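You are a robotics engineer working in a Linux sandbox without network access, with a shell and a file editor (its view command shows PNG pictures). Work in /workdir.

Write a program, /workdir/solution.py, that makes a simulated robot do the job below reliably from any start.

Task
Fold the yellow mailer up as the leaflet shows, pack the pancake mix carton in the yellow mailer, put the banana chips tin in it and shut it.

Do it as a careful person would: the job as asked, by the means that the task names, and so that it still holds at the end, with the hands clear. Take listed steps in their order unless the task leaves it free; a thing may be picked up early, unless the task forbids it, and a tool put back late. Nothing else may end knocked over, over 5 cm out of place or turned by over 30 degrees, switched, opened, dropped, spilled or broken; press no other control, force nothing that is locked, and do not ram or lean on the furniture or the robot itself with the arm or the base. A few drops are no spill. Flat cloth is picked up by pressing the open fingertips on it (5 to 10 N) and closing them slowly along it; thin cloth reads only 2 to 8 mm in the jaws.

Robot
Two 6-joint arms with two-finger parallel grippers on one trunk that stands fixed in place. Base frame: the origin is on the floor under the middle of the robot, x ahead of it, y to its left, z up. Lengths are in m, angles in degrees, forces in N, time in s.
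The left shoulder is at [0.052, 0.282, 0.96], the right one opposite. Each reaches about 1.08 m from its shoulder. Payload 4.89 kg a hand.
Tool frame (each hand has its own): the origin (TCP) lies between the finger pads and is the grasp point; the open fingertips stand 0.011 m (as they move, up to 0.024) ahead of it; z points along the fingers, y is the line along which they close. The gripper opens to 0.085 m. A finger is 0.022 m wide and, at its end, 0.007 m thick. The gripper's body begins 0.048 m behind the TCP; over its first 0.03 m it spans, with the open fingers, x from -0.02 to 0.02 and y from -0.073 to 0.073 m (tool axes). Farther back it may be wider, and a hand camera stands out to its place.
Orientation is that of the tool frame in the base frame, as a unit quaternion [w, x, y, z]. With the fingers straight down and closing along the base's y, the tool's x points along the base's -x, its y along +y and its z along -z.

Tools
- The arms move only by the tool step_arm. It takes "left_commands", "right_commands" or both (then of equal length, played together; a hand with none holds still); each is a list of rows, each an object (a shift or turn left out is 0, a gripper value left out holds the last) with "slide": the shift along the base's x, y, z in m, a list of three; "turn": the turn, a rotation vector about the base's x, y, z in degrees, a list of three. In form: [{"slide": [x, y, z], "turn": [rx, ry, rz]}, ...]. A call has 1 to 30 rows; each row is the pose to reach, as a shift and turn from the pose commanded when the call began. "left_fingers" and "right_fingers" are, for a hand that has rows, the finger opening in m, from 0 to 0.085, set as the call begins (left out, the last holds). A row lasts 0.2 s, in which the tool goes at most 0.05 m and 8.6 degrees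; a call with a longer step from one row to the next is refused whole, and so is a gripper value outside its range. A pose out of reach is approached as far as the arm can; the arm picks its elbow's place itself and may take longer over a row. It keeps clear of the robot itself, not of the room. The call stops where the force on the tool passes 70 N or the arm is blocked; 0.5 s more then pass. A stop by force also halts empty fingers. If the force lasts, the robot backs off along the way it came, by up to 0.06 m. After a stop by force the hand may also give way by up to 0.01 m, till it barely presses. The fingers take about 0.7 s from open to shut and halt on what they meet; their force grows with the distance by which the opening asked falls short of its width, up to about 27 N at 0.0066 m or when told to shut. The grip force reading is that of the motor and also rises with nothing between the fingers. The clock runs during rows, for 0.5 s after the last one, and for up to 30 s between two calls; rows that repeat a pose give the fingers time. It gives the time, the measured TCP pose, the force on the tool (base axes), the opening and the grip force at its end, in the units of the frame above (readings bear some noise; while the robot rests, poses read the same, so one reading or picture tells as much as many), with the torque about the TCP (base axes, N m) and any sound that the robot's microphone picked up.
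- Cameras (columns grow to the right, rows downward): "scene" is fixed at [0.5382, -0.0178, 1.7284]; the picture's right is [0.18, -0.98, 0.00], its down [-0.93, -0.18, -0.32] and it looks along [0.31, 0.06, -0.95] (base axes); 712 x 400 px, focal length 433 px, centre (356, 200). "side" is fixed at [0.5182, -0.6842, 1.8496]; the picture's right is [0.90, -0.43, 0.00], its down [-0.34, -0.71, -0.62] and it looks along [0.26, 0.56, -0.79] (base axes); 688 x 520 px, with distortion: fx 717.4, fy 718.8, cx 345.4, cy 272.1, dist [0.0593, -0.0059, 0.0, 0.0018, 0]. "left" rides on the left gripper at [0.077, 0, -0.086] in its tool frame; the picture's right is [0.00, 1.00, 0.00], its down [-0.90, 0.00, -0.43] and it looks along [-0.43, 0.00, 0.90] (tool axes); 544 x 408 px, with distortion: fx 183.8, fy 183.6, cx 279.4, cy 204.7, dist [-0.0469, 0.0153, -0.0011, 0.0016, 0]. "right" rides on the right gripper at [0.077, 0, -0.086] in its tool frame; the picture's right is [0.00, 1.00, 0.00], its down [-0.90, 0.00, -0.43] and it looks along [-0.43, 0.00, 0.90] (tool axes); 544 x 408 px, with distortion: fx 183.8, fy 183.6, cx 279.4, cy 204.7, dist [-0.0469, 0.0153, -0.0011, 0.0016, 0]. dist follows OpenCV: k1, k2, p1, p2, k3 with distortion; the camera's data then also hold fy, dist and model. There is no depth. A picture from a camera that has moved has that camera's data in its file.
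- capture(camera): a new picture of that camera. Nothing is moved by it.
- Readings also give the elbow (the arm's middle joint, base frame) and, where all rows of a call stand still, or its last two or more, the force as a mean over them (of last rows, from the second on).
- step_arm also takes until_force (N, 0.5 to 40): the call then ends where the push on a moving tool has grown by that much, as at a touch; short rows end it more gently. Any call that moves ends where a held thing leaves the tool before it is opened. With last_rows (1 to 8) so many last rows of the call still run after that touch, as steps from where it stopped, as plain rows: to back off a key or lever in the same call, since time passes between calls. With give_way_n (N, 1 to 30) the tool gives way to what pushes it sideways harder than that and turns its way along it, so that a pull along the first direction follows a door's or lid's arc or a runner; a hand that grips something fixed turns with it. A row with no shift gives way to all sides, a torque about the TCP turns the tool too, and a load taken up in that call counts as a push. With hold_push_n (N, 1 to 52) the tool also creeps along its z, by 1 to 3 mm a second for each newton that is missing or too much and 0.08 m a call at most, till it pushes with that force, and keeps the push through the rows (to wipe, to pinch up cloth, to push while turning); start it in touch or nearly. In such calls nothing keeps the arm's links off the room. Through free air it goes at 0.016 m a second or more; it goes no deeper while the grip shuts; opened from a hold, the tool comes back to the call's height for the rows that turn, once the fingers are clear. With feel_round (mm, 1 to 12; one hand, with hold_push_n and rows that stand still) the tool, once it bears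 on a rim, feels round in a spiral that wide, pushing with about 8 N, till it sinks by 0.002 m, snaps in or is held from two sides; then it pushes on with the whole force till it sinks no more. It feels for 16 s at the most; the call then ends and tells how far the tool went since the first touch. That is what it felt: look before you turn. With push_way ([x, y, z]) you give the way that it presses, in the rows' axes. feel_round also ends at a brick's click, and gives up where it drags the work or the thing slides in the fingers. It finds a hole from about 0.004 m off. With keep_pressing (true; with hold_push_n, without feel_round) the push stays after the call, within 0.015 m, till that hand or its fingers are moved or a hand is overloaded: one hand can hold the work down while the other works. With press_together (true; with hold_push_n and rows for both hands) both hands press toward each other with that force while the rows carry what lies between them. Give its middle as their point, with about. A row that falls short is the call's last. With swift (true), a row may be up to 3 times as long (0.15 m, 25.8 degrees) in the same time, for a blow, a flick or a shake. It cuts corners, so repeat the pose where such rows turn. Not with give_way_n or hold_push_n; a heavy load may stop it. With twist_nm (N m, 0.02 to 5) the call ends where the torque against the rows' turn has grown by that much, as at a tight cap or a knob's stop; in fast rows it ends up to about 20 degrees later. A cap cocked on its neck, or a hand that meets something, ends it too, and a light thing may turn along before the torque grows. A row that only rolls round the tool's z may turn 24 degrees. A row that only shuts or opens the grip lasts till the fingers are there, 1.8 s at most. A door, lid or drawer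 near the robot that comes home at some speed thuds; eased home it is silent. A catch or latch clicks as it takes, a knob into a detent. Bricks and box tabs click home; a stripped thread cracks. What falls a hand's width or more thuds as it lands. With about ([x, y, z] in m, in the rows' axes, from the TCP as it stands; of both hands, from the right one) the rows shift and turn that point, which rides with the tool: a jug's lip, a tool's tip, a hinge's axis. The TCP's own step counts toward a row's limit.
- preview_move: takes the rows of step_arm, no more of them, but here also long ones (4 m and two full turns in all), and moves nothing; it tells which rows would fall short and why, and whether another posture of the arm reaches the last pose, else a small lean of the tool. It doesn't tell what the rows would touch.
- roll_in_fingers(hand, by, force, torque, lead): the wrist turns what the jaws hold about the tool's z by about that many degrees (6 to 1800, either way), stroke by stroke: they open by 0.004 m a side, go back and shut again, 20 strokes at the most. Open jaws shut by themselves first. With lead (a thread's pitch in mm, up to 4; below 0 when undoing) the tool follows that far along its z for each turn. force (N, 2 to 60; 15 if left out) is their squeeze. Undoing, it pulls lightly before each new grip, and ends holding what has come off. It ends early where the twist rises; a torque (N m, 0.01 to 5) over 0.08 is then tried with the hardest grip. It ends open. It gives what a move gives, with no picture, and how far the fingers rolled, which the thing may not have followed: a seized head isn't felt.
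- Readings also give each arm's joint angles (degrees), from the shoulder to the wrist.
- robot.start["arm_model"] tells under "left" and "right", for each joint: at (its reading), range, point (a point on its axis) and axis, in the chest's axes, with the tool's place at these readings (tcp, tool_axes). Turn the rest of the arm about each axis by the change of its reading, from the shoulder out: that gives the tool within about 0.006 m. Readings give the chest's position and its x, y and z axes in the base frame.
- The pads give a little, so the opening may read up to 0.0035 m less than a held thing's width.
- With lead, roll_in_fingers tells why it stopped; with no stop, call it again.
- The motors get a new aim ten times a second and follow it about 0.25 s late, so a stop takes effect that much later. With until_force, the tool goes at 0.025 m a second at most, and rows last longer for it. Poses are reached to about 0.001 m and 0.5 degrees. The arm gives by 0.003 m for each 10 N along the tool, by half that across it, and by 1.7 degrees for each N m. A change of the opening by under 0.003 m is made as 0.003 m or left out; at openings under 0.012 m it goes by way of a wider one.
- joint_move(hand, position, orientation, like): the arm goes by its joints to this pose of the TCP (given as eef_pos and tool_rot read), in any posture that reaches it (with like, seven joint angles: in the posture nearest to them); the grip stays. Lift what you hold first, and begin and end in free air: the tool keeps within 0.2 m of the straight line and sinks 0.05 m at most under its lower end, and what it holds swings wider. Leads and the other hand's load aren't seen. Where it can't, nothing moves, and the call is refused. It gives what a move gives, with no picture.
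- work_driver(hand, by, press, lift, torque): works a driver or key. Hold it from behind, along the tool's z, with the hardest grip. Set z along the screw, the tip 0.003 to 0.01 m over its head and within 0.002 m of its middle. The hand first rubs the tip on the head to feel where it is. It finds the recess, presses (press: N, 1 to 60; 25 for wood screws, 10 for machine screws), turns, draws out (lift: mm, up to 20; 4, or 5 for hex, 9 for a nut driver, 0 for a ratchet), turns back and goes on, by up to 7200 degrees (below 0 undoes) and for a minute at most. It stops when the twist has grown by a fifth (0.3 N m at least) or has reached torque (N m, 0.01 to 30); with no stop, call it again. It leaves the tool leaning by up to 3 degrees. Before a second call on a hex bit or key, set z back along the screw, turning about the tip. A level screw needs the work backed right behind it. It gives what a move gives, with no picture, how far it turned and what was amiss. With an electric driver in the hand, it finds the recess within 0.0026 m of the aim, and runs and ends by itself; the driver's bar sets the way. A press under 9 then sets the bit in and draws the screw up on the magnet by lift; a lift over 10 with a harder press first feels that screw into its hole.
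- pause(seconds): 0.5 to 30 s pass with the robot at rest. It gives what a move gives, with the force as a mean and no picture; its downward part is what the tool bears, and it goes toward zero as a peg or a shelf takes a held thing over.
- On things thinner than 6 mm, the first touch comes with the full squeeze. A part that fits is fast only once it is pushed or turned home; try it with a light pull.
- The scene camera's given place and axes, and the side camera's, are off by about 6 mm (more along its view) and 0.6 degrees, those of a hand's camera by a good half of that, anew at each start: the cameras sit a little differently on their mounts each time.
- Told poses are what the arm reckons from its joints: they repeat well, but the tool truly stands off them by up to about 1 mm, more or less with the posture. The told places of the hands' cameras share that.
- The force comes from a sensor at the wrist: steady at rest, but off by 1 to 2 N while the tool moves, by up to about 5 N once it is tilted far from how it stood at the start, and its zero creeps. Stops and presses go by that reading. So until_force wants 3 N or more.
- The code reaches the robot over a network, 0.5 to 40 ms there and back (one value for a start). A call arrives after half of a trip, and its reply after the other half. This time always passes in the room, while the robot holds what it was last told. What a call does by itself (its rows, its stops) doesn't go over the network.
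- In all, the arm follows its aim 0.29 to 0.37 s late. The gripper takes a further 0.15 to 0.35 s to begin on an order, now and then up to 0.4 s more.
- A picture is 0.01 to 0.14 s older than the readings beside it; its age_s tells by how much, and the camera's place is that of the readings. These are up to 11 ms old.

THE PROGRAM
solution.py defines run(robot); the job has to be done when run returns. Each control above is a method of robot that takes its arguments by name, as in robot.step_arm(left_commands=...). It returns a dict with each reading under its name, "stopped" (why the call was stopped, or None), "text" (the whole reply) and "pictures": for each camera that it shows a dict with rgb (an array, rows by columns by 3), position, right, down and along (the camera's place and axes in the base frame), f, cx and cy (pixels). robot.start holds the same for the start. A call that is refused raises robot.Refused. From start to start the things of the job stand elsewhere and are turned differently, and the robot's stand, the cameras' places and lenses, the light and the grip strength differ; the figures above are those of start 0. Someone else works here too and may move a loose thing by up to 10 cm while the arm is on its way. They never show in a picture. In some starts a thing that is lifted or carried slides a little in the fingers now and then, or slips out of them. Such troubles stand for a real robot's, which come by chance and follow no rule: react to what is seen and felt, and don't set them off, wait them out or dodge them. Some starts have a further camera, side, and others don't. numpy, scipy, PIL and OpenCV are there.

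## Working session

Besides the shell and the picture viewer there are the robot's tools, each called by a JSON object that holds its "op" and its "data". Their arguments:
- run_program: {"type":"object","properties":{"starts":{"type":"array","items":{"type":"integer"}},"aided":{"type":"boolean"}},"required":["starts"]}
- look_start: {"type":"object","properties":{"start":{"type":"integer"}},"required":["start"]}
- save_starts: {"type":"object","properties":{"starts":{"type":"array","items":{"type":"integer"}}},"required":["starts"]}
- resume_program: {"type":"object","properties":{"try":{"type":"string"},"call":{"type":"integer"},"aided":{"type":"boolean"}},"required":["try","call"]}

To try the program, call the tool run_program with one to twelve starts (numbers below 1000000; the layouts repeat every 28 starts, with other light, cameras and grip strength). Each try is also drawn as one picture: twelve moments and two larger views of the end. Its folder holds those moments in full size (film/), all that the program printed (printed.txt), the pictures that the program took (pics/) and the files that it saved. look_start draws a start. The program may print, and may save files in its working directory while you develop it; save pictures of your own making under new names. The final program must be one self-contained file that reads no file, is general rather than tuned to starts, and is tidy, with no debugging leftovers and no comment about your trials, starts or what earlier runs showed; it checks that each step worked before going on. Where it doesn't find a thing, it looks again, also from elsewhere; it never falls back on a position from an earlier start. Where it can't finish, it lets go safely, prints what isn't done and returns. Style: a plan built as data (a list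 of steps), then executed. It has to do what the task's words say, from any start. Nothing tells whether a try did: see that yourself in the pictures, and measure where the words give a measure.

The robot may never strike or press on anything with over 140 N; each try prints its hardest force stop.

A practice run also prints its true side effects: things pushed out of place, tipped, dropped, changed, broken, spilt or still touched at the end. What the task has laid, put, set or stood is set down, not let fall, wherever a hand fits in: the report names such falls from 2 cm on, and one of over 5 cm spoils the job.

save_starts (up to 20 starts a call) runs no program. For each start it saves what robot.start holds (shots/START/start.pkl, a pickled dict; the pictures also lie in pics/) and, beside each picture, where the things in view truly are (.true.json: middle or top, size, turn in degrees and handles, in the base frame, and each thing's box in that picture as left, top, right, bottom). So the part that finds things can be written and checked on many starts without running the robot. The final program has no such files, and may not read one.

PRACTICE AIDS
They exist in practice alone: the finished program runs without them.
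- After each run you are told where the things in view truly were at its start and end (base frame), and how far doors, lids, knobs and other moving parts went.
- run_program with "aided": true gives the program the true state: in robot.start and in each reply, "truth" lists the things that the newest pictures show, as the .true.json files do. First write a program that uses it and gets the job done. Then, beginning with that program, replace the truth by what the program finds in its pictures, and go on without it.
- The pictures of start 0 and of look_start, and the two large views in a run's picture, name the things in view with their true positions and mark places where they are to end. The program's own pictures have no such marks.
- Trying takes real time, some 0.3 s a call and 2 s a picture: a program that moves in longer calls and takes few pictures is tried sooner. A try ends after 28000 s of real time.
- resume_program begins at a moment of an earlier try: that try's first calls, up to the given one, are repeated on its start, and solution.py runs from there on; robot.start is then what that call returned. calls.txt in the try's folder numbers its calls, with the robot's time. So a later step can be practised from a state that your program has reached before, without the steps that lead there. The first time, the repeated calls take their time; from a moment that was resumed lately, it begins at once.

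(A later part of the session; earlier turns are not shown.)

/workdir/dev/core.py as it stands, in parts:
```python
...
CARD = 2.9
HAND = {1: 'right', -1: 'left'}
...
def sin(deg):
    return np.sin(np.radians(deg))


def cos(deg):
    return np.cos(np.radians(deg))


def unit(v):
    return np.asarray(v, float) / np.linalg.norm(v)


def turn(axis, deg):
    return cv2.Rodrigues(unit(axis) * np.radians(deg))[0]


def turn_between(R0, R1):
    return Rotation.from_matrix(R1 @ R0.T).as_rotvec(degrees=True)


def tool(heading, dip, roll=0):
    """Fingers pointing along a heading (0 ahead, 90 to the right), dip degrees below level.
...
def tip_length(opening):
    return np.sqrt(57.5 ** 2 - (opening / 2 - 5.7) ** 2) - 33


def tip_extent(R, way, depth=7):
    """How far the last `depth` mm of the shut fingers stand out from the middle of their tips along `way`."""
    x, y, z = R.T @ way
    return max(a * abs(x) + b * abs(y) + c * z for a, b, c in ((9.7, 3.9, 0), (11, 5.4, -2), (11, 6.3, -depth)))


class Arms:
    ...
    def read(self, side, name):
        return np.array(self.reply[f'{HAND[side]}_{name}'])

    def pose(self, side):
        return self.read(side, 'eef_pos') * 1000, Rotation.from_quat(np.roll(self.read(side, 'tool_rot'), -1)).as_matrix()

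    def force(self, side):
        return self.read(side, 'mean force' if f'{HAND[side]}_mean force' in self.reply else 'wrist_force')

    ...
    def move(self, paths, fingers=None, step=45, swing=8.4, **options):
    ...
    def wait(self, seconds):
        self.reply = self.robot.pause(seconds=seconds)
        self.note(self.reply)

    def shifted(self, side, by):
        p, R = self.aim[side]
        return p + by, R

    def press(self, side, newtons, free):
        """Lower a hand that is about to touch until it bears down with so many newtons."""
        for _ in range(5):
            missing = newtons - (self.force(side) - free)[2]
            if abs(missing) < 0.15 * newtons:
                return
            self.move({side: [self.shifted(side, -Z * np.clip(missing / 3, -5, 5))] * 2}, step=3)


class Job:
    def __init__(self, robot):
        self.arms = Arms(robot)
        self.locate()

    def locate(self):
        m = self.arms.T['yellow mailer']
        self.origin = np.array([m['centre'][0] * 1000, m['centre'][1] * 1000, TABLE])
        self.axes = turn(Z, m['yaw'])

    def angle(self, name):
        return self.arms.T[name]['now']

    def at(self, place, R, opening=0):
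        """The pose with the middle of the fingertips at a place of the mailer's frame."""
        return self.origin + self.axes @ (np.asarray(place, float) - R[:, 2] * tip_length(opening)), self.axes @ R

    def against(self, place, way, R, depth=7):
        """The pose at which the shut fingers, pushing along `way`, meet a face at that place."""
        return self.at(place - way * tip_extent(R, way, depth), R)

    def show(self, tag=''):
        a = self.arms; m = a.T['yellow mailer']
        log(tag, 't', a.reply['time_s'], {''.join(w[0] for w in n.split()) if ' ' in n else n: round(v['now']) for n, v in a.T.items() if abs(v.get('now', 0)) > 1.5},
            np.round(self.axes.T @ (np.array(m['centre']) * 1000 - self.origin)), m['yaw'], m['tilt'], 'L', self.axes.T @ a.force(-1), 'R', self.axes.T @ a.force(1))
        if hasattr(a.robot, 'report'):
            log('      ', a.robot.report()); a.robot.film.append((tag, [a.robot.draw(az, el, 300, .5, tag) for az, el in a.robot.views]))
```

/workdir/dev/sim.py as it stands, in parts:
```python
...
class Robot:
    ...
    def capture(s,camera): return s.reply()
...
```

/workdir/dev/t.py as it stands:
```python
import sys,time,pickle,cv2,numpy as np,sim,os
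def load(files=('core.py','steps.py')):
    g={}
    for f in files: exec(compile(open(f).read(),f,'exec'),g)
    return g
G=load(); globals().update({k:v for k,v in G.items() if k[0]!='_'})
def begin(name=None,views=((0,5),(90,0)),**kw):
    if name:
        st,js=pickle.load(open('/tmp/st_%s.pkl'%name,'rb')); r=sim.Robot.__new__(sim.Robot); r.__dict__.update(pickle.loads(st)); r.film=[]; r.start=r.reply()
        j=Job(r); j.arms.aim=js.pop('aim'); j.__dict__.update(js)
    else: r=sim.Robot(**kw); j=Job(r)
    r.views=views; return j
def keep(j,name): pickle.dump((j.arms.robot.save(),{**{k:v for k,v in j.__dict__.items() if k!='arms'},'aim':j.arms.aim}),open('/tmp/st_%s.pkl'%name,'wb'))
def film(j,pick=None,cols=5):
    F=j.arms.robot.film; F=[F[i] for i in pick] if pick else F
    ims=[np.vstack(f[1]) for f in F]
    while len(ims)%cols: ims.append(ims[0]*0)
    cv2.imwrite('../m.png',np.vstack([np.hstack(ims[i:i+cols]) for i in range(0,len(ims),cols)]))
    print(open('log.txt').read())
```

View /workdir/m.png

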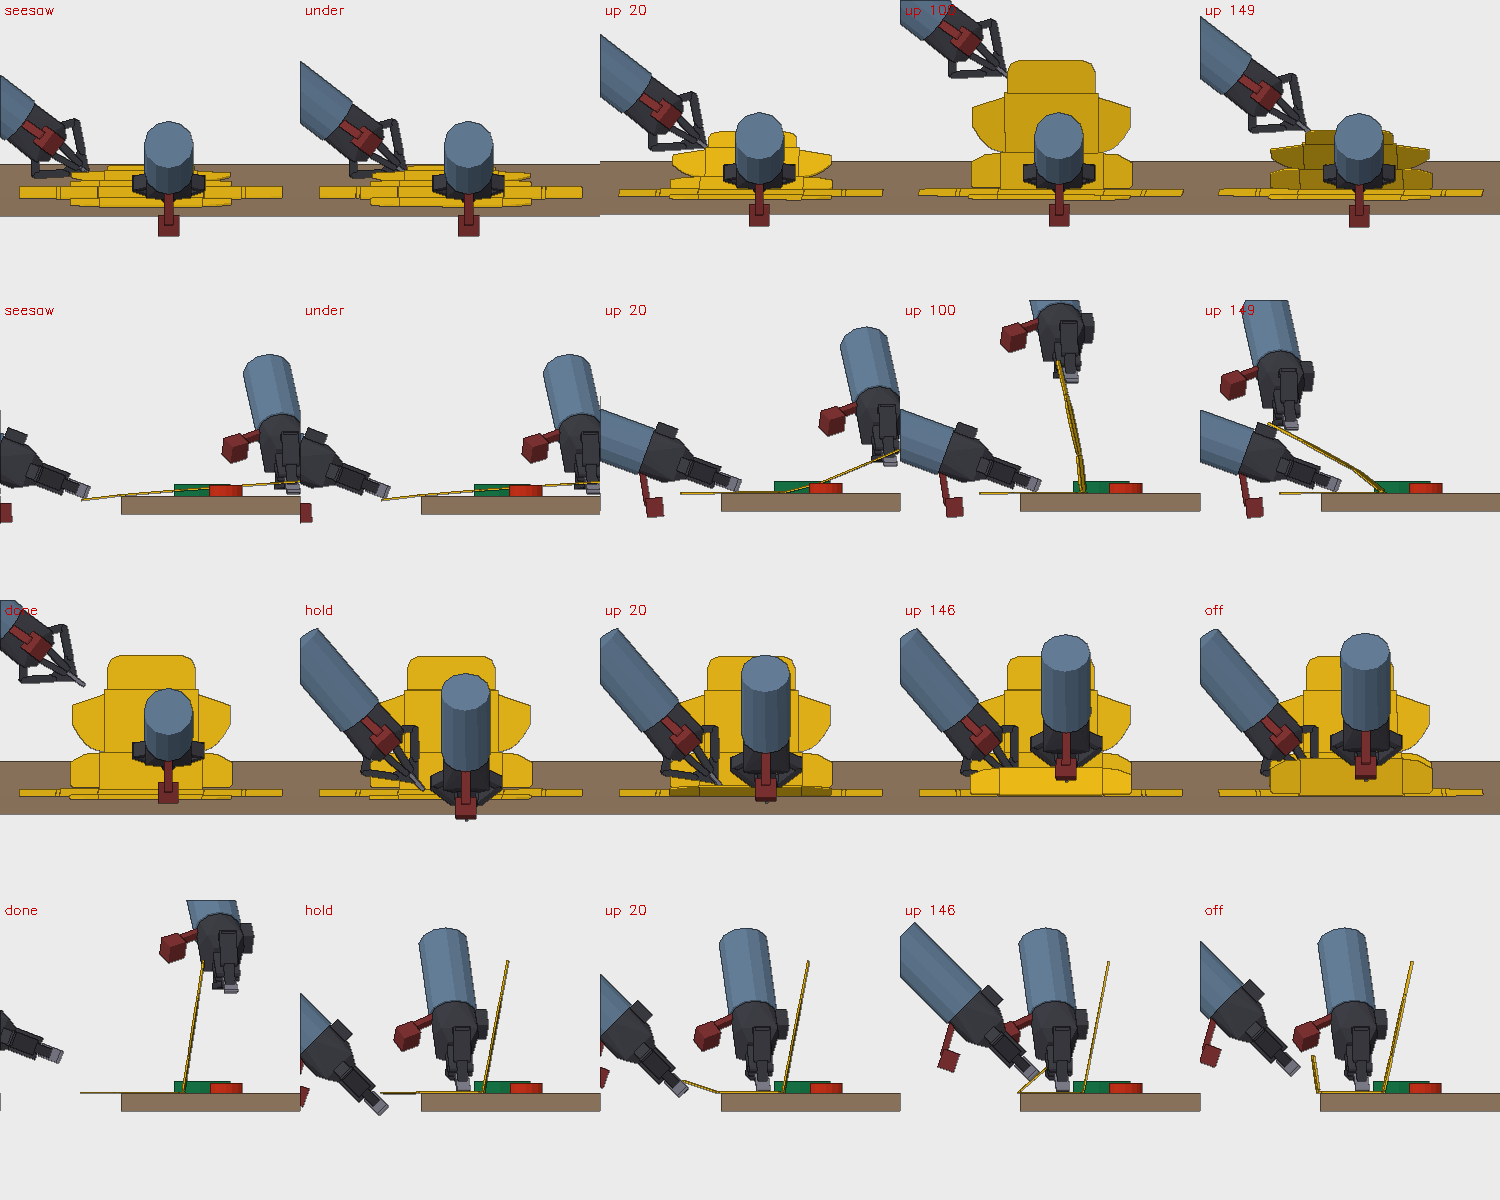

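```bash
cd /workdir/dev; cat > steps.py <<'E'


def steps(start, end, by=10):
    return np.linspace(start, end, int(np.ceil(abs(end - start) / by)) + 1)


def hold_down(job, side, place, R, newtons, way_in=()):
    """Press the base onto the table with the shut fingers."""
    arms = job.arms
    spot = np.array([*place, CARD])
    arms.move({side: [*way_in, job.against(spot + 25 * Z, -Z, R), job.against(spot + 8 * Z, -Z, R)]}, {side: 0})
    free = arms.force(side)
    arms.move({side: [job.against(spot - newtons / 4 * Z, -Z, R)]}, step=4)
    arms.press({side: free}, newtons)


def square_up(job, goal, yaw=-90):
    """Slide the blank with a finger on each back ear."""
    arms = job.arms
    level = turn(Z, -90)
    hands = {side: level @ tool(-side * 35, 60) for side in HAND}

    def poses(origin, axes, height):
        return {side: (origin + axes @ (side * 108, 82, CARD + height) + Z * tip_extent(R, -Z) - R[:, 2] * tip_length(0), R)
                for side, R in hands.items()}

    def at(height):
        return {side: [pose] for side, pose in poses(job.origin, job.axes, height).items()}

    arms.move(at(90), {1: 0, -1: 0})
    arms.move(at(8))
    free = {side: arms.force(side) for side in HAND}
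    arms.move(at(-2), step=4)
    arms.press(free, 8)
    job.show('press')
    depth = {side: arms.aim[side][0] - pose[0] for side, (pose,) in at(0).items()}
    spin = turn_between(job.axes, turn(Z, yaw))[2]
    way = [poses(job.origin + (goal - job.origin) * t, turn(Z, spin * t) @ job.axes, 0) for t in steps(0, 1, 0.1)]
    arms.move({side: [(w[side][0] + depth[side], w[side][1]) for w in way] for side in HAND}, step=15)
    job.show('slid')
    arms.move({side: [arms.shifted(side, 12 * Z), arms.shifted(side, 90 * Z)] for side in HAND})


def fold_back_wall(job, peak=143):
    arms = job.arms
    holder, pusher = tool(0, 20), tool(80, 38, 90)
    hinge = np.array([-58, 54, CARD / 2])

    def lifting(angle, out=0):
        along, way = np.array([0, cos(angle), sin(angle)]), np.array([0, -sin(angle), cos(angle)])
        return job.against(hinge + 184 * along - way * CARD / 2 - out * X, way, pusher, 14)

    low = np.array([-58, 238, 2.0])
    arms.move({1: [job.at((30, -130, 110), holder), job.against(np.array([30, -104, 12.0]), -Z, holder)],
               -1: [job.at((-150, 200, 120), pusher), job.against(low - 32 * X + 20 * Z, -Z, pusher),
                    job.against(low - 32 * X, -Z, pusher)]}, {1: 0, -1: 0})
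    arms.move({1: [job.against(np.array([30, -104, -4.5]), -Z, holder)]}, step=4)
    job.show('seesaw')
    arms.move({-1: [job.against(low, -Z, pusher)]}, step=15)
    job.show('under')
    arms.move({1: [job.against(np.array([30, -104, 12.0]), -Z, holder)]}, step=5)
    hold_down(job, 1, (15, -18), holder, 26)
    job.show('hold')
    for a, b in ((5, 25), (25, 100), (100, peak + 6)):
        arms.move({-1: [lifting(t) for t in steps(a, b)]}, step=12 if b < 50 else 35)
        job.show('up %d' % b)
    arms.wait(8)
    arms.move({-1: [lifting(t) for t in steps(peak + 6, 70)] + [lifting(70, 50)]}, step=35)
    arms.move({1: [arms.shifted(1, 30 * Z), job.at((30, -150, 60), holder)]}, step=30)
    job.show('done')


def fold_front_wall(job, peak=143):
    arms = job.arms
    holder, pusher = tool(85, 50, 90), tool(0, 45)
    hinge = np.array([30, -54, CARD / 2])

    def lifting(angle):
        along, way = np.array([0, -cos(angle), sin(angle)]), np.array([0, sin(angle), cos(angle)])
        if angle < 45:
            return job.at(hinge + 62.5 * along - way * CARD / 2 + pusher @ (11, 0, 13 + (45 - angle) / 9), pusher)
        return job.at(hinge + 49.5 * along - way * CARD / 2 + pusher @ (11, 0, 0), pusher)

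    hold_down(job, -1, (-45, 24), holder, 22, [job.at((-200, 20, 150), holder), job.at((-90, 15, 70), holder)])
    job.show('hold')
    arms.move({-1: [arms.shifted(-1, job.axes @ (0, -23, 0))]}, step=8)
    job.show('pulled')
    job.locate()
    arms.move({1: [job.at((30, -150, 30), pusher), job.at((30, -135, -25), pusher), lifting(-8)]})
    for a, b in ((0, 30), (30, peak + 3)):
        arms.move({1: [lifting(t) for t in steps(a, b)]}, step=6 if b < 50 else 12)
        job.show('up %d' % b)
    arms.wait(8)
    arms.move({1: [lifting(t) for t in steps(peak + 3, 60)] + [job.at((150, -130, 80), pusher)]}, step=20)
    job.show('off')


def fold_ear(job, side, end, peak=150):
    """Turn in the ear on one side of the front wall (end -1) or the back wall (end 1)."""
    arms = job.arms
    flip = np.array([side, -end, 1])

    def pushing(angle, out=0):
        R = tool(-side * (90 + end * np.interp(angle, (0, 150), (22, -12))), 42, -side * 90)
        along, way = np.array([cos(angle), sin(angle), 0]), np.array([-sin(angle), cos(angle), 0])
        place = flip * (np.array([85, -55, 17]) + 36 * along - way * CARD / 2)
        return job.against(place - out * R[:, 2], flip * way, R)

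    arms.move({side: [pushing(-25, 60), pushing(-25)]})
    arms.move({side: [pushing(t) for t in steps(-15, 90, 12)]}, step=9)
    job.show('ear 90')
    arms.move({side: [pushing(t) for t in steps(90, peak, 12)]}, step=9)
    job.show('ear peak')
    arms.wait(4)
    arms.move({side: [pushing(t) for t in steps(peak, 50, 20)] + [pushing(50, 70)]}, step=20)
    job.show('ear off')


def raise_side_wall(job, side):
    """Swing a side flap up by its front edge, which stands out over the table's edge."""
    arms = job.arms
    R = tool(0, 45, -side * 90)

    def lifting(angle, out=0):
        along, way = np.array([side * cos(angle), 0, sin(angle)]), np.array([-side * sin(angle), 0, cos(angle)])
        return job.against(np.array([side * 88.3, -38 - out, CARD / 2]) + 110 * along - way * CARD / 2, way, R, 14)

    arms.move({side: [job.at((side * 198, -80, 60), R), lifting(-6, 35), lifting(-6)]})
    for a, b in ((0, 30), (30, 70), (70, 92)):
        arms.move({side: [lifting(t) for t in steps(a, b)]}, step=10 if b < 50 else 20)
        job.show('side %d' % b)
    arms.wait(3)
    arms.move({side: [lifting(t) for t in steps(92, 35)] + [lifting(35, 40)]}, step=25)
    job.show('side off')


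def roll_side_wall(job, side):
    """Stand the outer wall against one finger, roll the inner wall over with the other and pinch the two."""
    arms = job.arms
    wide, outside = 58, 90.2

    def inner_tip(u, z, dip, opening=wide):
        place = (side * (u + opening / 2 * sin(dip)), 0, z - opening / 2 * cos(dip))
        return job.at(place, tool(-side * 90, dip, -side * 90), opening)

    def rising(angle, back=0):
        r = np.interp(angle, (50, 90), (116, 106)) + back
        return inner_tip(88.3 + r * cos(angle) + 6 * sin(angle), CARD / 2 + r * sin(angle) - 6 * cos(angle),
                         np.interp(angle, (50, 90), (42, 30)))

    def rolling(angle):
        u, z = 88.3 - 44 * sin(angle) + 2.5 * cos(angle), 64.5 + 44 * cos(angle) + 1.5 * sin(angle)
        return inner_tip(u, z, max(30, np.degrees(np.arcsin(max(0, outside - u) / wide))))

    arms.move({side: [rising(36, 45), rising(36)]}, {side: wide})
    job.show('open')
    arms.move({side: [rising(t) for t in steps(36, 90)]}, step=20)
    job.show('risen')
    for a, b in ((10, 45), (45, 90)):
        arms.move({side: [rolling(t) for t in steps(a, b)]}, step=9)
        job.show('roll %d' % b)
    arms.move({side: [inner_tip(outside - wide * sin(dip), np.interp(dip, (52, 90), (66, 40)), dip) for dip in steps(58, 90, 8)]}, step=9)
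    job.show('upright')
    for opening, z in ((46, 33), (36, 30), (27, 29), (19, 29), (13, 29)):
        arms.move({side: [inner_tip(outside + 0.5 - opening, z, 90, opening)] * 2}, {side: opening})
        job.show('w %d' % opening)
    arms.move({side: [inner_tip(80.15, 29, 90, 9.6)] * 4}, {side: 0})
    job.show('pinched w=%.1f' % arms.opening(side))
E
python - <<'E'
s=open('core.py').read()
a=s.index("    def press("); b=s.index("class Job")
s=s[:a]+'''    def press(self, free, newtons):
        """Lower the hands, whose readings in free air are given, until each bears down with so many newtons."""
        for _ in range(5):
            missing = {side: newtons - (self.force(side) - zero)[2] for side, zero in free.items()}
            if all(abs(short) < 1 + 0.12 * newtons for short in missing.values()):
                return
            self.move({side: [self.shifted(side, -Z * np.clip(short / 3, -5, 5))] * 2 for side, short in missing.items()}, step=3)


'''+s[b:]
s=s.replace("    return cv2.Rodrigues(unit(axis) * np.radians(deg))[0]","    return cv2.Rodrigues(unit(axis) * np.radians(float(deg)))[0]")
open('core.py','w').write(s)
E
cat > t1.py <<'E'
from t import *
j=begin(edge=.655,box=(.76,-0.05,-58),carton=(.81,.36,113),tin=(.85,-.33))
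square_up(j,np.array([705,20,740.])); j.locate()
fold_back_wall(j); j.locate(); fold_front_wall(j); j.locate(); keep(j,'front'); print(open('log.txt').read())
E
cat > t2.py <<'E'
from t import *
j=begin('front',views=((0,5),(0,89)))
fold_ear(j,1,-1); fold_ear(j,1,1); keep(j,'ears'); j.locate(); j.arms.robot.views=((0,0),(20,50))
raise_side_wall(j,1); j.locate(); keep(j,'raised'); roll_side_wall(j,1); keep(j,'rolled'); film(j,[1,4,6,8,10,12,13,14,16,20])
E
python t1.py; python t2.py
```

```text
press t 4.8 {} [0. 0. 2.] -58.0 0 L [0.3 0.1 7.6] R [-0.   0.4  7.2]
       R.pad>rbe 7; L.pad>lbe 8 | arms 205 elbow 72 
slid t 7.4 {} [-78. -13.   2.] -85.7 0 L [ 1.7 -2.2  8.4] R [2.1 2.  7.2]
       R.pad>rbe 19; L.pad>lbe 10 | arms 205 elbow 72 
seesaw t 12.6 {'fw': -2} [-0. -0.  6.] -85.8 5 L [0. 0. 0.] R [0.  0.  0.9]
       R.pad>rbe 2; L.pad>lbe 2; R.pad>fw 1 | arms 214 elbow 53 
under t 13.6 {'fw': -2} [ 1. -0.  6.] -86.3 5 L [-0.2  0.1  0. ] R [-0.1 -0.2  0.8]
       R.pad>fw 1; L.follower>tf 0 | arms 374 elbow 50 
hold t 17.8 {'bw': 4, 'lid': 3} [1. 0. 2.] -86.4 0 L [-0.1  0.3 -0.6] R [ 0.   1.4 24.9]
       R.pad>fw 1; L.pad>tf 1; R.pad>base 28 | arms 298 elbow 97 
up 25 t 19.6 {'bw': 19, 'lid': 9} [2. 0. 2.] -86.9 0 L [-0.6  0.2 -1.7] R [ 0.6  1.5 24.5]
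       R.pad>base 27; L.pad>tf 3 | arms 304 elbow 50 
up 100 t 21.8 {'bw': 96, 'lid': 7} [3. 1. 2.] -87.9 0 L [-0.1  0.9  1.2] R [ 1.6  1.4 24.9]
       R.pad>base 27; L.pad>tf 3 | arms 250 elbow 55 
up 149 t 23.4 {'bw': 141, 'lid': 11, 'tf': 2} [2. 0. 2.] -87.8 0 L [ 0.2 -0.6  1.9] R [ 1.2  0.8 24.7]
       R.pad>base 28; L.pad>tf 2; R.plug>tf 0 | arms 150 elbow 96 
done t 35.6 {'bw': 80} [ 2. -0.  2.] -87.4 0 L [0. 0. 0.] R [0. 0. 0.]
       R.pad>base 28; L.pad>tf 2; R.plug>tf 0 | arms 150 elbow 77 
hold t 41.2 {'bw': 79} [0. 0. 2.] -87.3 0 L [-0.8 -0.2 20.7] R [0. 0. 0.]
       L.pad>base 22 | arms 245 elbow 85 
pulled t 42.2 {'bw': 78} [  1. -19.   2.] -86.9 0 L [-0.   7.8 19.6] R [0. 0. 0.]
       L.pad>base 32 | arms 233 elbow 93 
up 30 t 45.8 {'fw': 29, 'bw': 79} [-0. -1.  2.] -87.0 0 L [-0.5  3.  23. ] R [-1.2 -0.5 -4.6]
       L.pad>base 27; R.pad>fw 5 | arms 194 elbow 116 
up 146 t 48.8 {'fw': 142, 'bw': 79, 'rfe': -2, 'lfe': -2} [ 0. -0.  2.] -86.3 0 L [ 0.   2.7 21.6] R [-0.6 -5.8 10.5]
       L.pad>base 26; R.pad>fw 12 | arms 133 elbow 107 
off t 60.6 {'fw': 82, 'bw': 78} [-0.  2.  2.] -84.8 0 L [-0.6  1.  22.1] R [0. 0. 0.]
       L.pad>base 28; R.pad>fw 12 | arms 133 elbow 107 

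ear 90 t 66.6 {'fw': 91, 'bw': 77, 'rfe': 87} [0. 1. 2.] -83.6 0 L [-0.3  1.4 19.9] R [ 1.5 -1.2  0.1]
       L.pad>base 27; R.pad>rfe 2 | arms 251 elbow 98 
ear peak t 68.2 {'fw': 81, 'bw': 77, 'rfe': 147} [0. 1. 2.] -83.8 0 L [-0.7  1.3 21.8] R [2.3 0.9 1.8]
       L.pad>base 25; R.pad>rfe 3 | arms 218 elbow 89 
ear off t 74.6 {'fw': 76, 'bw': 77, 'rfe': 82} [-0.  0.  2.] -84.4 0 L [-0.8 -0.1 21.6] R [0. 0. 0.]
       L.pad>base 26; R.pad>rfe 3 | arms 218 elbow 89 
ear 90 t 79.8 {'fw': 77, 'bw': 80, 'rfe': 81, 'rbe': 86} [-1. -0.  2.] -84.9 0 L [-0.9 -0.7 22. ] R [1.2 0.5 1.2]
       L.pad>base 31; R.pad>rbe 3; L.plug>llw 1 | arms 249 elbow 49 
ear peak t 81.4 {'fw': 77, 'bw': 78, 'rfe': 81, 'rbe': 141} [-1. -0.  2.] -84.8 0 L [-0.9 -0.4 21. ] R [ 2.9 -0.4  1. ]
       L.pad>base 24; L.plug>llw 0; R.pad>rbe 3 | arms 217 elbow 89 
ear off t 87.8 {'fw': 78, 'bw': 77, 'rfe': 80, 'rbe': 80} [-1.  0.  2.] -84.5 0 L [-1.   0.2 22.2] R [0. 0. 0.]
       L.pad>base 28; R.pad>rbe 3 | arms 217 elbow 76 
side 30 t 93.2 {'fw': 78, 'bw': 77, 'rfe': 79, 'rbe': 79} [-0.  0.  2.] -84.4 0 L [-0.8  0.2 21.9] R [0. 0. 0.]
       L.pad>base 25; R.pad>table 71 | arms 282 elbow 85 
side 70 t 95.0 {'fw': 78, 'bw': 77, 'rfe': 79, 'rbe': 78} [-0.  0.  2.] -84.4 0 L [-0.7  0.1 21.8] R [0. 0. 0.]
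       L.pad>base 27 | arms 249 elbow 120 
side 92 t 96.2 {'fw': 78, 'bw': 77, 'rfe': 79, 'rbe': 78} [-0.  0.  2.] -84.4 0 L [-0.8  0.2 22. ] R [0. 0. 0.]
       L.pad>base 28 | arms 217 elbow 117 
side off t 101.4 {'fw': 78, 'bw': 77, 'rfe': 79, 'rbe': 78} [-0.  0.  2.] -84.3 0 L [-1.1  0.3 26.7] R [0. 0. 0.]
       L.pad>base 28 | arms 217 elbow 117 
open t 104.2 {'fw': 78, 'bw': 77, 'rfe': 78, 'rbe': 77} [-0.  0.  2.] -84.3 0 L [-0.6 -0.  21.5] R [0. 0. 0.]
       L.pad>base 28 | arms 310 elbow 91 
risen t 106.0 {'fw': 78, 'bw': 77, 'rfe': 78, 'rbe': 77} [-0.  0.  2.] -84.2 0 L [-0.7  0.2 23.1] R [0. 0. 0.]
       L.pad>base 28 | arms 284 elbow 93 
roll 45 t 107.6 {'fw': 78, 'bw': 77, 'rfe': 78, 'rbe': 77} [-0.  0.  2.] -84.2 0 L [-0.5 -0.2 20.9] R [0. 0. 0.]
       L.pad>base 28 | arms 246 elbow 93 
roll 90 t 109.2 {'fw': 79, 'bw': 78, 'rfe': 77, 'rbe': 76} [-0.  0.  2.] -84.2 0 L [-0.6 -0.1 21.3] R [2.  1.5 6.8]
       L.pad>base 25; R.pad>rfe 6; R.pad>rbe 5 | arms 209 elbow 91 
upright t 110.6 {'fw': 78, 'bw': 77, 'rfe': 78, 'rbe': 76} [-0. -0.  2.] -84.2 0 L [-0.6 -0.  22. ] R [0. 0. 0.]
       L.pad>base 25; R.pad>rfe 5; R.pad>rbe 3 | arms 127 elbow 79 
w 46 t 111.4 {'fw': 79, 'bw': 77, 'rfe': 77, 'rbe': 76} [-0. -0.  2.] -84.2 0 L [-0.6 -0.  21.6] R [0.1 0.7 0.8]
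       L.pad>base 23; R.pad>rfe 1 | arms 131 elbow 80 
w 36 t 112.2 {'fw': 81, 'bw': 77, 'rfe': 76, 'rbe': 74} [-0. -0.  2.] -84.2 0 L [-0.6 -0.1 21.5] R [0.6 3.  2.6]
       L.pad>base 22; R.pad>rfe 5; R.pad>rbe 0 | arms 135 elbow 80 
w 27 t 113.0 {'fw': 82, 'bw': 77, 'rfe': 76, 'rbe': 74} [-0. -0.  2.] -84.3 0 L [-0.5 -0.3 21.2] R [0.6 3.2 2.6]
       L.pad>base 22; R.pad>rfe 6; R.pad>rbe 0 | arms 140 elbow 81 
w 19 t 113.8 {'fw': 82, 'bw': 77, 'rfe': 75, 'rbe': 74} [-1. -0.  2.] -84.4 0 L [-0.5 -0.4 21.5] R [0.6 2.6 2.3]
       L.pad>base 22; R.pad>rfe 6 | arms 144 elbow 81 
w 13 t 114.6 {'fw': 81, 'bw': 77, 'rfe': 75, 'rbe': 74} [-1. -0.  2.] -84.5 0 L [-0.5 -0.6 21.1] R [0.4 1.9 1.7]
       L.pad>base 23; R.pad>rfe 5 | arms 146 elbow 81 
pinched w=-6.0 t 115.8 {'fw': 80, 'bw': 77, 'rfe': 83, 'rbe': 74} [-1. -1.  2.] -84.6 0 L [-0.4 -1.  19.6] R [0.  0.3 0.3]
       L.pad>base 25; R.pad>rfe 5 | arms 147 elbow 81 
```

View /workdir/m.png

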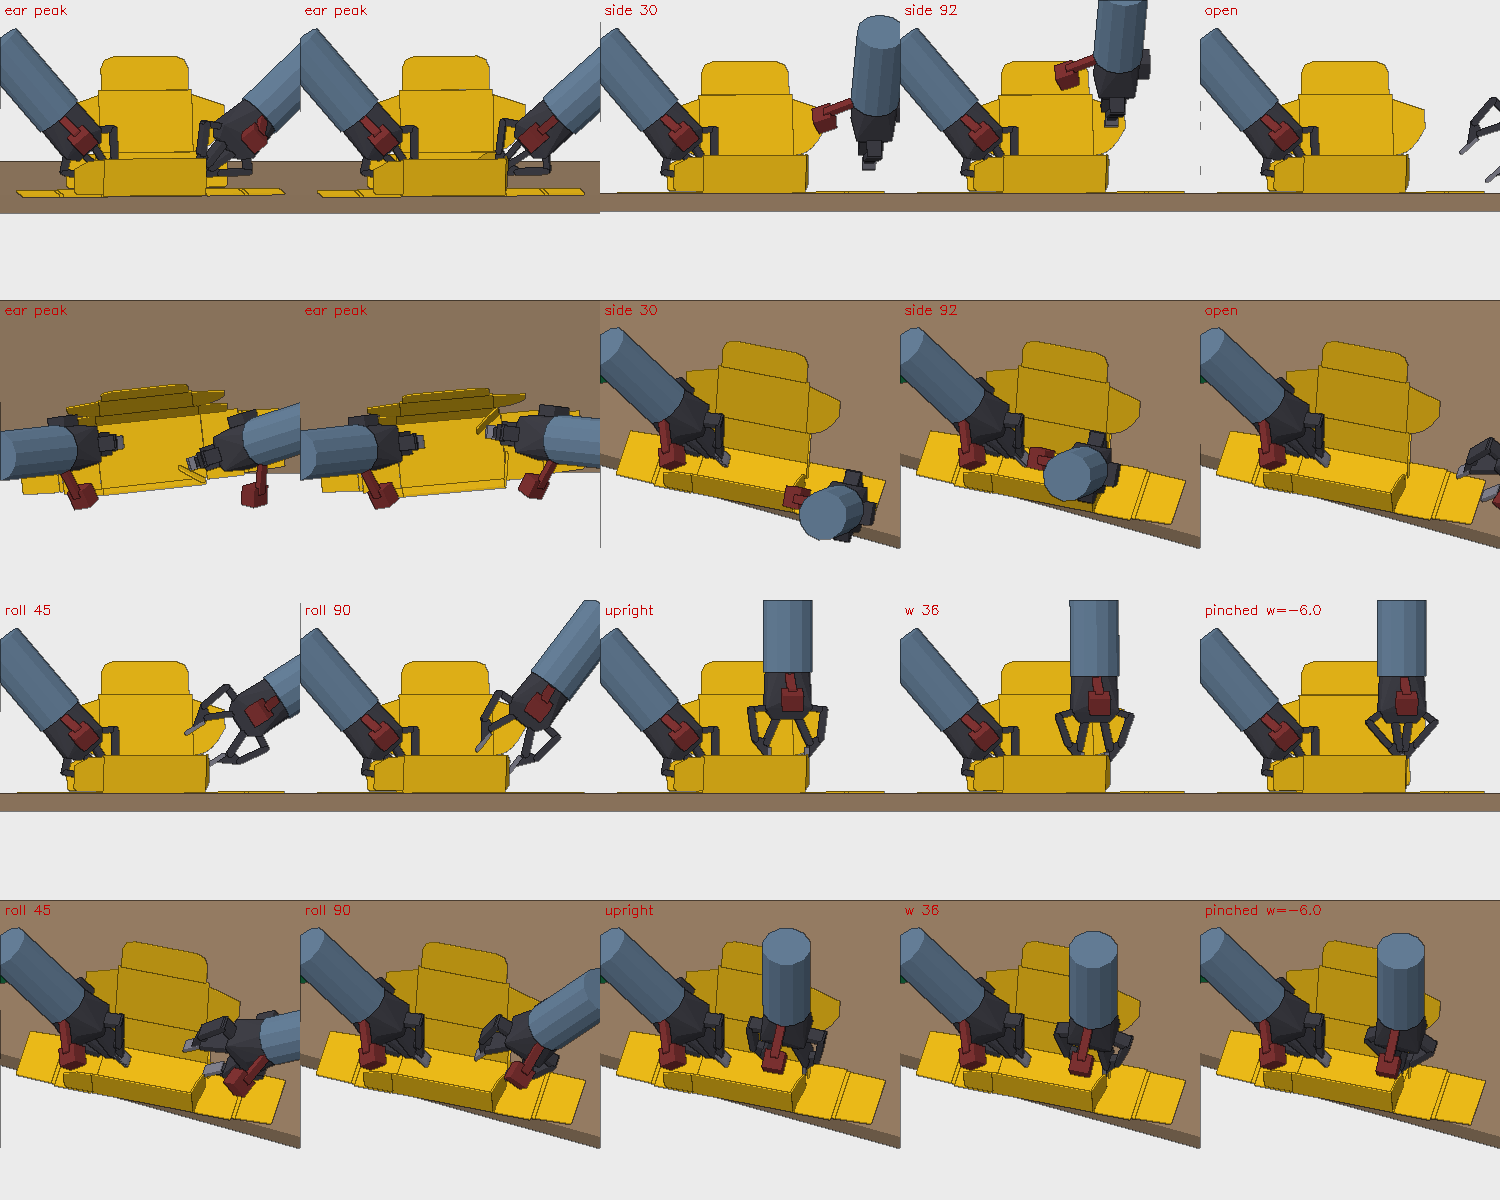

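```bash
cd /workdir/dev; python - <<'E'
s=open('steps.py').read()
s=s.replace('''    arms.move({-1: [arms.shifted(-1, job.axes @ (0, -23, 0))]}, step=8)
    job.show('pulled')
    job.locate()
''','''    pull_to_edge(job, -1)
''')
s=s.replace('''def fold_front_wall(''','''def pull_to_edge(job, holder):
    """With the hand that bears on it, slide the mailer until the other side's flap stands out over the table's edge."""
    arms = job.arms
    for _ in range(3):
        job.locate()
        missing = (job.origin + job.axes @ (-holder * 198, -49.5, 0))[0] - job.edge + 25
        if abs(missing) < 3:
            return
        arms.move({holder: [arms.shifted(holder, -X * (missing + 3 * np.sign(missing))), arms.shifted(holder, -X * missing)]}, step=8)
        job.show('pulled %.0f' % missing)
    job.locate()


def fold_front_wall(''')
s=s.replace('''    R = tool(0, 45, -side * 90)

''','''    R = tool(0, 45, -side * 90)
    pull_to_edge(job, -side)

''')
open('steps.py','w').write(s)
s=open('t.py').read()
s=s.replace("j=Job(r)\n    r.views","j=Job(r); j.edge=r.edge*1000\n    r.views")
open('t.py','w').write(s)
E
cat > t1.py <<'E'
from t import *
j=begin(edge=.655,box=(.76,-0.05,-58),carton=(.81,.36,113),tin=(.85,-.33))
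for i in range(2): square_up(j,np.array([705,20,740.])); j.locate()
fold_back_wall(j); j.locate(); fold_front_wall(j); j.locate(); fold_ear(j,1,-1); fold_ear(j,1,1); keep(j,'ears'); print(open('log.txt').read()[-400:])
E
cat > t2.py <<'E'
from t import *
j=begin('ears',views=((0,0),(20,50)))
raise_side_wall(j,1); j.locate(); keep(j,'raised'); roll_side_wall(j,1); keep(j,'rolled'); film(j,[-15,-13,-12,-10,-9,-8,-7,-5,-3,-1])
E
python t1.py; python t2.py
```

```text
R.pad>rbe 2; L.plug>llw 1 | arms 249 elbow 56 
ear peak t 88.6 {'fw': 77, 'bw': 78, 'rfe': 81, 'rbe': 141} [-1. -0.  2.] -87.1 0 L [-0.8 -0.8 18.7] R [ 2.7 -0.2  1. ]
       L.pad>base 24; L.plug>llw 0; R.pad>rbe 3 | arms 217 elbow 92 
ear off t 95.0 {'fw': 77, 'bw': 77, 'rfe': 80, 'rbe': 80} [-1.  0.  2.] -86.8 0 L [0.6 0.2 7.9] R [0. 0. 0.]
       L.pad>base 21; R.pad>rbe 3 | arms 217 elbow 81 

pulled 13 t 96.2 {'fw': 77, 'bw': 77, 'rfe': 80, 'rbe': 80} [ -0. -13.   2.] -86.3 0 L [-0.2 -0.1 18.1] R [0. 0. 0.]
       L.pad>base 26 | arms 330 elbow 97 
side 30 t 101.6 {'fw': 77, 'bw': 77, 'rfe': 80, 'rbe': 79, 'row': 25, 'rwt': 5, 'riw': 4} [0. 1. 2.] -85.3 0 L [ 0.   1.6 19.3] R [ 1.3 -0.3 -1.1]
       L.pad>base 22; R.follower>riw 1; R.pad>riw 4 | arms 283 elbow 90 
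side 70 t 103.4 {'fw': 77, 'bw': 76, 'rfe': 82, 'rbe': 82, 'row': 67, 'rwt': 4, 'riw': 4} [1. 3. 2.] -83.9 0 L [ 0.9  2.9 13.1] R [ 1.  -0.9 -1.1]
       L.pad>base 21; R.pad>riw 4; L.plug>llw 0 | arms 249 elbow 122 
side 92 t 104.6 {'fw': 77, 'bw': 76, 'rfe': 90, 'rbe': 90, 'row': 90, 'rwt': 4, 'riw': 4} [1. 3. 1.] -83.9 0 L [ 0.3  2.6 18.3] R [ 1.1 -0.6  0.8]
       L.pad>base 22; R.pad>riw 2 | arms 218 elbow 118 
side off t 109.8 {'fw': 77, 'bw': 77, 'rfe': 83, 'rbe': 80, 'row': 47} [0. 2. 1.] -84.7 0 L [-0.3  0.5 18.1] R [0. 0. 0.]
       L.pad>base 24; R.pad>riw 2 | arms 218 elbow 118 
open t 112.6 {'fw': 77, 'bw': 77, 'rfe': 82, 'rbe': 80, 'row': 46} [-0.  0.  2.] -84.7 0 L [-0.5  0.3 18.9] R [0. 0. 0.]
       L.pad>base 21 | arms 311 elbow 96 
risen t 114.4 {'fw': 77, 'bw': 77, 'rfe': 88, 'rbe': 88, 'row': 86, 'rwt': 3, 'riw': 3} [-0. -0.  2.] -84.7 0 L [-0.5  0.2 18.2] R [ 1.1 -0.2  1.1]
       L.pad>base 21; R.pad>riw 1 | arms 284 elbow 97 
roll 45 t 116.0 {'fw': 77, 'bw': 77, 'rfe': 97, 'rbe': 97, 'row': 92, 'rwt': 26, 'riw': 13} [-0. -0.  2.] -84.8 0 L [-0.9  0.6 20.7] R [ 0.7 -1.1  5.4]
       L.pad>base 21; R.pad>riw 4 | arms 247 elbow 97 
roll 90 t 117.6 {'fw': 78, 'bw': 77, 'rfe': 97, 'rbe': 98, 'row': 90, 'rwt': 67, 'riw': 22} [-0. -0.  2.] -84.9 0 L [-0.6 -0.1 18.2] R [ 0.8 -0.5  4.2]
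       L.pad>base 19; R.pad>riw 5; L.plug>llw 0 | arms 209 elbow 94 
upright t 119.0 {'fw': 79, 'bw': 78, 'rfe': 100, 'rbe': 100, 'row': 91, 'rwt': 67, 'riw': 51} [-1. -0.  2.] -84.9 0 L [-0.8 -0.2 18. ] R [ 0.8 -0.1  3.5]
       L.pad>base 20; L.plug>llw 1; R.pad>riw 6 | arms 127 elbow 82 
w 46 t 119.8 {'fw': 79, 'bw': 78, 'rfe': 93, 'rbe': 93, 'row': 89, 'rwt': 66, 'riw': 67} [-1. -0.  2.] -84.9 0 L [-0.8 -0.2 17.7] R [0.1 0.1 3.7]
       L.pad>base 19; L.plug>llw 1; R.pad>riw 3; R.pad>row 9 | arms 131 elbow 83 
w 36 t 120.6 {'fw': 79, 'bw': 78, 'rfe': 89, 'rbe': 89, 'row': 88, 'rwt': 64, 'riw': 80} [-1. -0.  2.] -85.0 0 L [-0.5 -0.3 16.1] R [ 0.1 -1.8  1.2]
       L.pad>base 18; L.plug>llw 1; R.pad>row 11; R.pad>riw 4 | arms 135 elbow 83 
w 27 t 121.4 {'fw': 79, 'bw': 78, 'rfe': 89, 'rbe': 89, 'row': 89, 'rwt': 60, 'riw': 93, 'llw': -2} [-1. -0.  2.] -85.0 0 L [-0.7 -0.3 17.9] R [-0.9 -0.   3.7]
       L.pad>base 19; L.plug>llw 1; R.pad>row 12; R.pad>riw 4 | arms 140 elbow 84 
w 19 t 122.2 {'fw': 79, 'bw': 79, 'rfe': 89, 'rbe': 89, 'row': 89, 'rwt': 62, 'riw': 100, 'llw': -2} [-1. -0.  2.] -85.0 0 L [-0.6 -0.3 17.3] R [-2.5  0.5  3.5]
       L.pad>base 19; L.plug>llw 1; R.pad>row 11; R.pad>riw 8 | arms 144 elbow 84 
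w 13 t 123.0 {'fw': 80, 'bw': 79, 'rfe': 89, 'rbe': 89, 'row': 89, 'rwt': 66, 'riw': 104, 'llw': -3} [-0. -0.  2.] -85.0 0 L [-0.2 -0.3 15.8] R [-4.1 -0.2  3.9]
       L.pad>base 20; L.plug>llw 1; R.pad>row 15; R.pad>riw 12 | arms 146 elbow 84 
  SOUND ['sound: a click']
pinched w=9.1 t 124.2 {'fw': 83, 'bw': 82, 'lid': -3, 'rfe': 90, 'rbe': 90, 'row': 89, 'rwt': 88, 'riw': 92, 'llw': -7} [-0. -0.  2.] -85.0 0 L [ 0.1 -0.8 17.8] R [ 0.2 -0.2  2.4]
       L.pad>base 22; L.plug>llw 2; R.pad>row 61; R.pad>riw 67 | arms 147 elbow 84 
```

View /workdir/m.png

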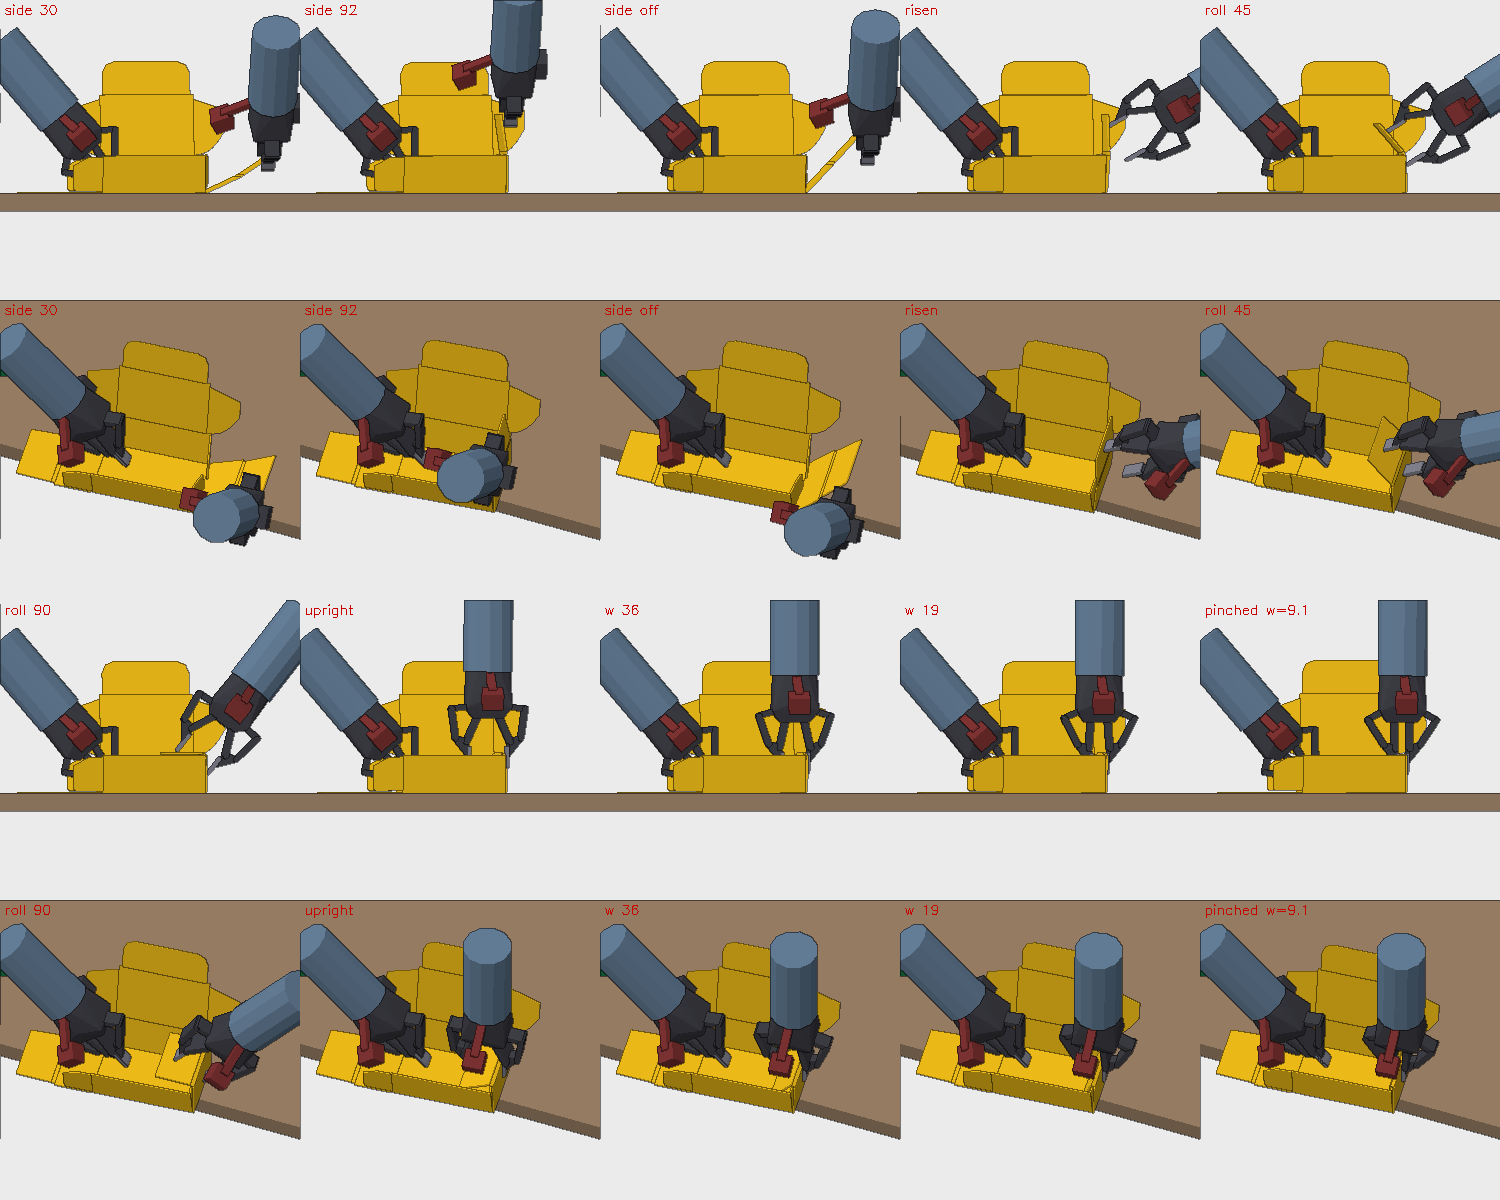

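```bash
cd /workdir/dev; cat > main.py <<'E'


def run(robot):
    j = Job(robot); j.edge = 655; a = j.arms
    for i in range(2):
        square_up(j, np.array([705, 20, 740.])); j.locate()
    fold_back_wall(j); j.locate(); fold_front_wall(j); j.locate(); fold_ear(j, 1, -1); fold_ear(j, 1, 1)
    raise_side_wall(j, 1); j.locate(); roll_side_wall(j, 1)
    robot.capture(camera='side'); robot.capture(camera='right')
    a.move({}, {1: 30}); j.show('let go')
    a.wait(2); j.show('later')
    robot.capture(camera='side'); robot.capture(camera='right')
E
cat core.py steps.py main.py > ../solution.py
```

```text
(no output)
```

{"op": "run_program", "data": {"starts": [20], "aided": true}}

```text
start 20: the program crashed; ended at 6 s after 5 calls; force stops 0; side effects: kit box right back ear is still touched; kit box left back ear is still touched; picture: runs/010_start20/film.png
truly, at the start (base frame, m): yellow mailer middle [0.753, -0.071, 0.741], turned -88.0 degrees; pancake mix carton middle [0.81, 0.355, 0.75], turned 113.0 degrees; yellow mailer inside top [0.757, -0.071, 0.743], turned -88.0 degrees; banana chips tin middle [0.873, -0.283, 0.749], turned -109.0 degrees; yellow mailer right inner wall middle [0.759, -0.26, 0.741], turned to 0.0 degrees (shut 90.0, open 0.0); yellow mailer right front ear middle [0.672, -0.182, 0.741], turned to -0.0 degrees (shut 90.0, open 0.0); yellow mailer right wall top middle [0.758, -0.226, 0.741], turned to 0.0 degrees (shut 90.0, open 0.0); yellow mailer right outer wall middle [0.757, -0.191, 0.741], turned to -0.0 degrees (shut 90.0, open 0.0); yellow mailer front wall middle [0.668, -0.074, 0.741], turned to -0.0 degrees (shut 90.0, open 0.0); yellow mailer right back ear middle [0.841, -0.177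, 0.741], turned to 0.0 degrees (shut 90.0, open 0.0); yellow mailer left inner wall middle [0.747, 0.118, 0.741], turned to 0.0 degrees (shut 90.0, open 0.0); yellow mailer left front ear middle [0.666, 0.035, 0.741], turned to -0.0 degrees (shut 90.0, open 0.0); yellow mailer left wall top middle [0.748, 0.084, 0.741], turned to 0.0 degrees (shut 90.0, open 0.0); yellow mailer left outer wall middle [0.749, 0.049, 0.741], turned to -0.0 degrees (shut 90.0, open 0.0); yellow mailer back wall middle [0.839, -0.068, 0.741], turned to -0.0 degrees (shut 90.0, open 0.0); yellow mailer right lid wing middle [0.926, -0.166, 0.741], turned to 0.0 degrees (shut 90.0, open 0.0)
truly, at the end (base frame, m): yellow mailer middle [0.753, -0.071, 0.742], turned -88.0 degrees; pancake mix carton middle [0.81, 0.355, 0.75], turned 113.0 degrees; yellow mailer inside top [0.757, -0.071, 0.743], turned -88.0 degrees; banana chips tin middle [0.873, -0.283, 0.749], turned -109.0 degrees; yellow mailer right back ear middle [0.841, -0.177, 0.741], turned to -0.0 degrees (shut 90.0, open 0.0); yellow mailer left back ear middle [0.834, 0.041, 0.741], turned to -0.0 degrees (shut 90.0, open 0.0); yellow mailer right outer wall middle [0.757, -0.191, 0.742], turned to 0.0 degrees (shut 90.0, open 0.0); yellow mailer left outer wall middle [0.749, 0.049, 0.742], turned to 0.0 degrees (shut 90.0, open 0.0); yellow mailer left wall top middle [0.748, 0.084, 0.742], turned to -0.0 degrees (shut 90.0, open 0.0); yellow mailer right wall top middle [0.758, -0.226, 0.742], turned to -0.0 degrees (shut 90.0, open 0.0); yellow mailer right lid wing middle [0.926, -0.166, 0.741], turned to 0.0 degrees (shut 90.0, open 0.0); yellow mailer left lid wing middle [0.92, 0.035, 0.741], turned to 0.0 degrees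 (shut 90.0, open 0.0); yellow mailer left inner wall middle [0.747, 0.118, 0.742], turned to -0.0 degrees (shut 90.0, open 0.0); yellow mailer right inner wall middle [0.759, -0.26, 0.742], turned to -0.0 degrees (shut 90.0, open 0.0); yellow mailer back wall middle [0.839, -0.068, 0.741], turned to 0.0 degrees (shut 90.0, open 0.0); yellow mailer lid middle [0.923, -0.065, 0.741], turned to 0.0 degrees (shut 90.0, open 0.0)
truly, parts that move: yellow mailer right inner wall turns from 90 (shut) to 0 (open) degrees: 0 at the start, 0 to 0 on the way, -0 at the end; yellow mailer right front ear turns from 90 (shut) to 0 (open) degrees: -0 at the start, -0 to -0 on the way, -0 at the end; yellow mailer right wall top turns from 90 (shut) to 0 (open) degrees: 0 at the start, 0 to 0 on the way, -0 at the end; yellow mailer right outer wall turns from 90 (shut) to 0 (open) degrees: -0 at the start, -0 to -0 on the way, 0 at the end; yellow mailer front wall turns from 90 (shut) to 0 (open) degrees: -0 at the start, -0 to -0 on the way, -0 at the end; yellow mailer right back ear turns from 90 (shut) to 0 (open) degrees: 0 at the start, 0 to 0 on the way, -0 at the end; yellow mailer left inner wall turns from 90 (shut) to 0 (open) degrees: 0 at the start, 0 to 0 on the way, -0 at the end; yellow mailer left front ear turns from 90 (shut) to 0 (open) degrees: -0 at the start, -0 to -0 on the way, -0 at the end
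Traceback (most recent call last):
  File "solution.py", line 354, in run
    square_up(j, np.array([705, 20, 740.])); j.locate()
    ~~~~~~~~~^^^^^^^^^^^^^^^^^^^^^^^^^^^^^^
  File "solution.py", line 203, in square_up
    job.show('press')
    ~~~~~~~~^^^^^^^^^
  File "solution.py", line 168, in show
    log('      ', a.robot.report()); a.robot.film.append((tag, [a.robot.draw(az, el, 300, .5, tag) for az, el in a.robot.views]))
                  ~~~~~~~~~~~~~~^^
Refused: no such method
```

```bash
cd /workdir/dev; sed -i "s/if hasattr(a.robot, 'report'):/if type(a.robot).__module__ == 'sim':/" core.py; cat core.py steps.py main.py > ../solution.py
```

```text
(no output)
```

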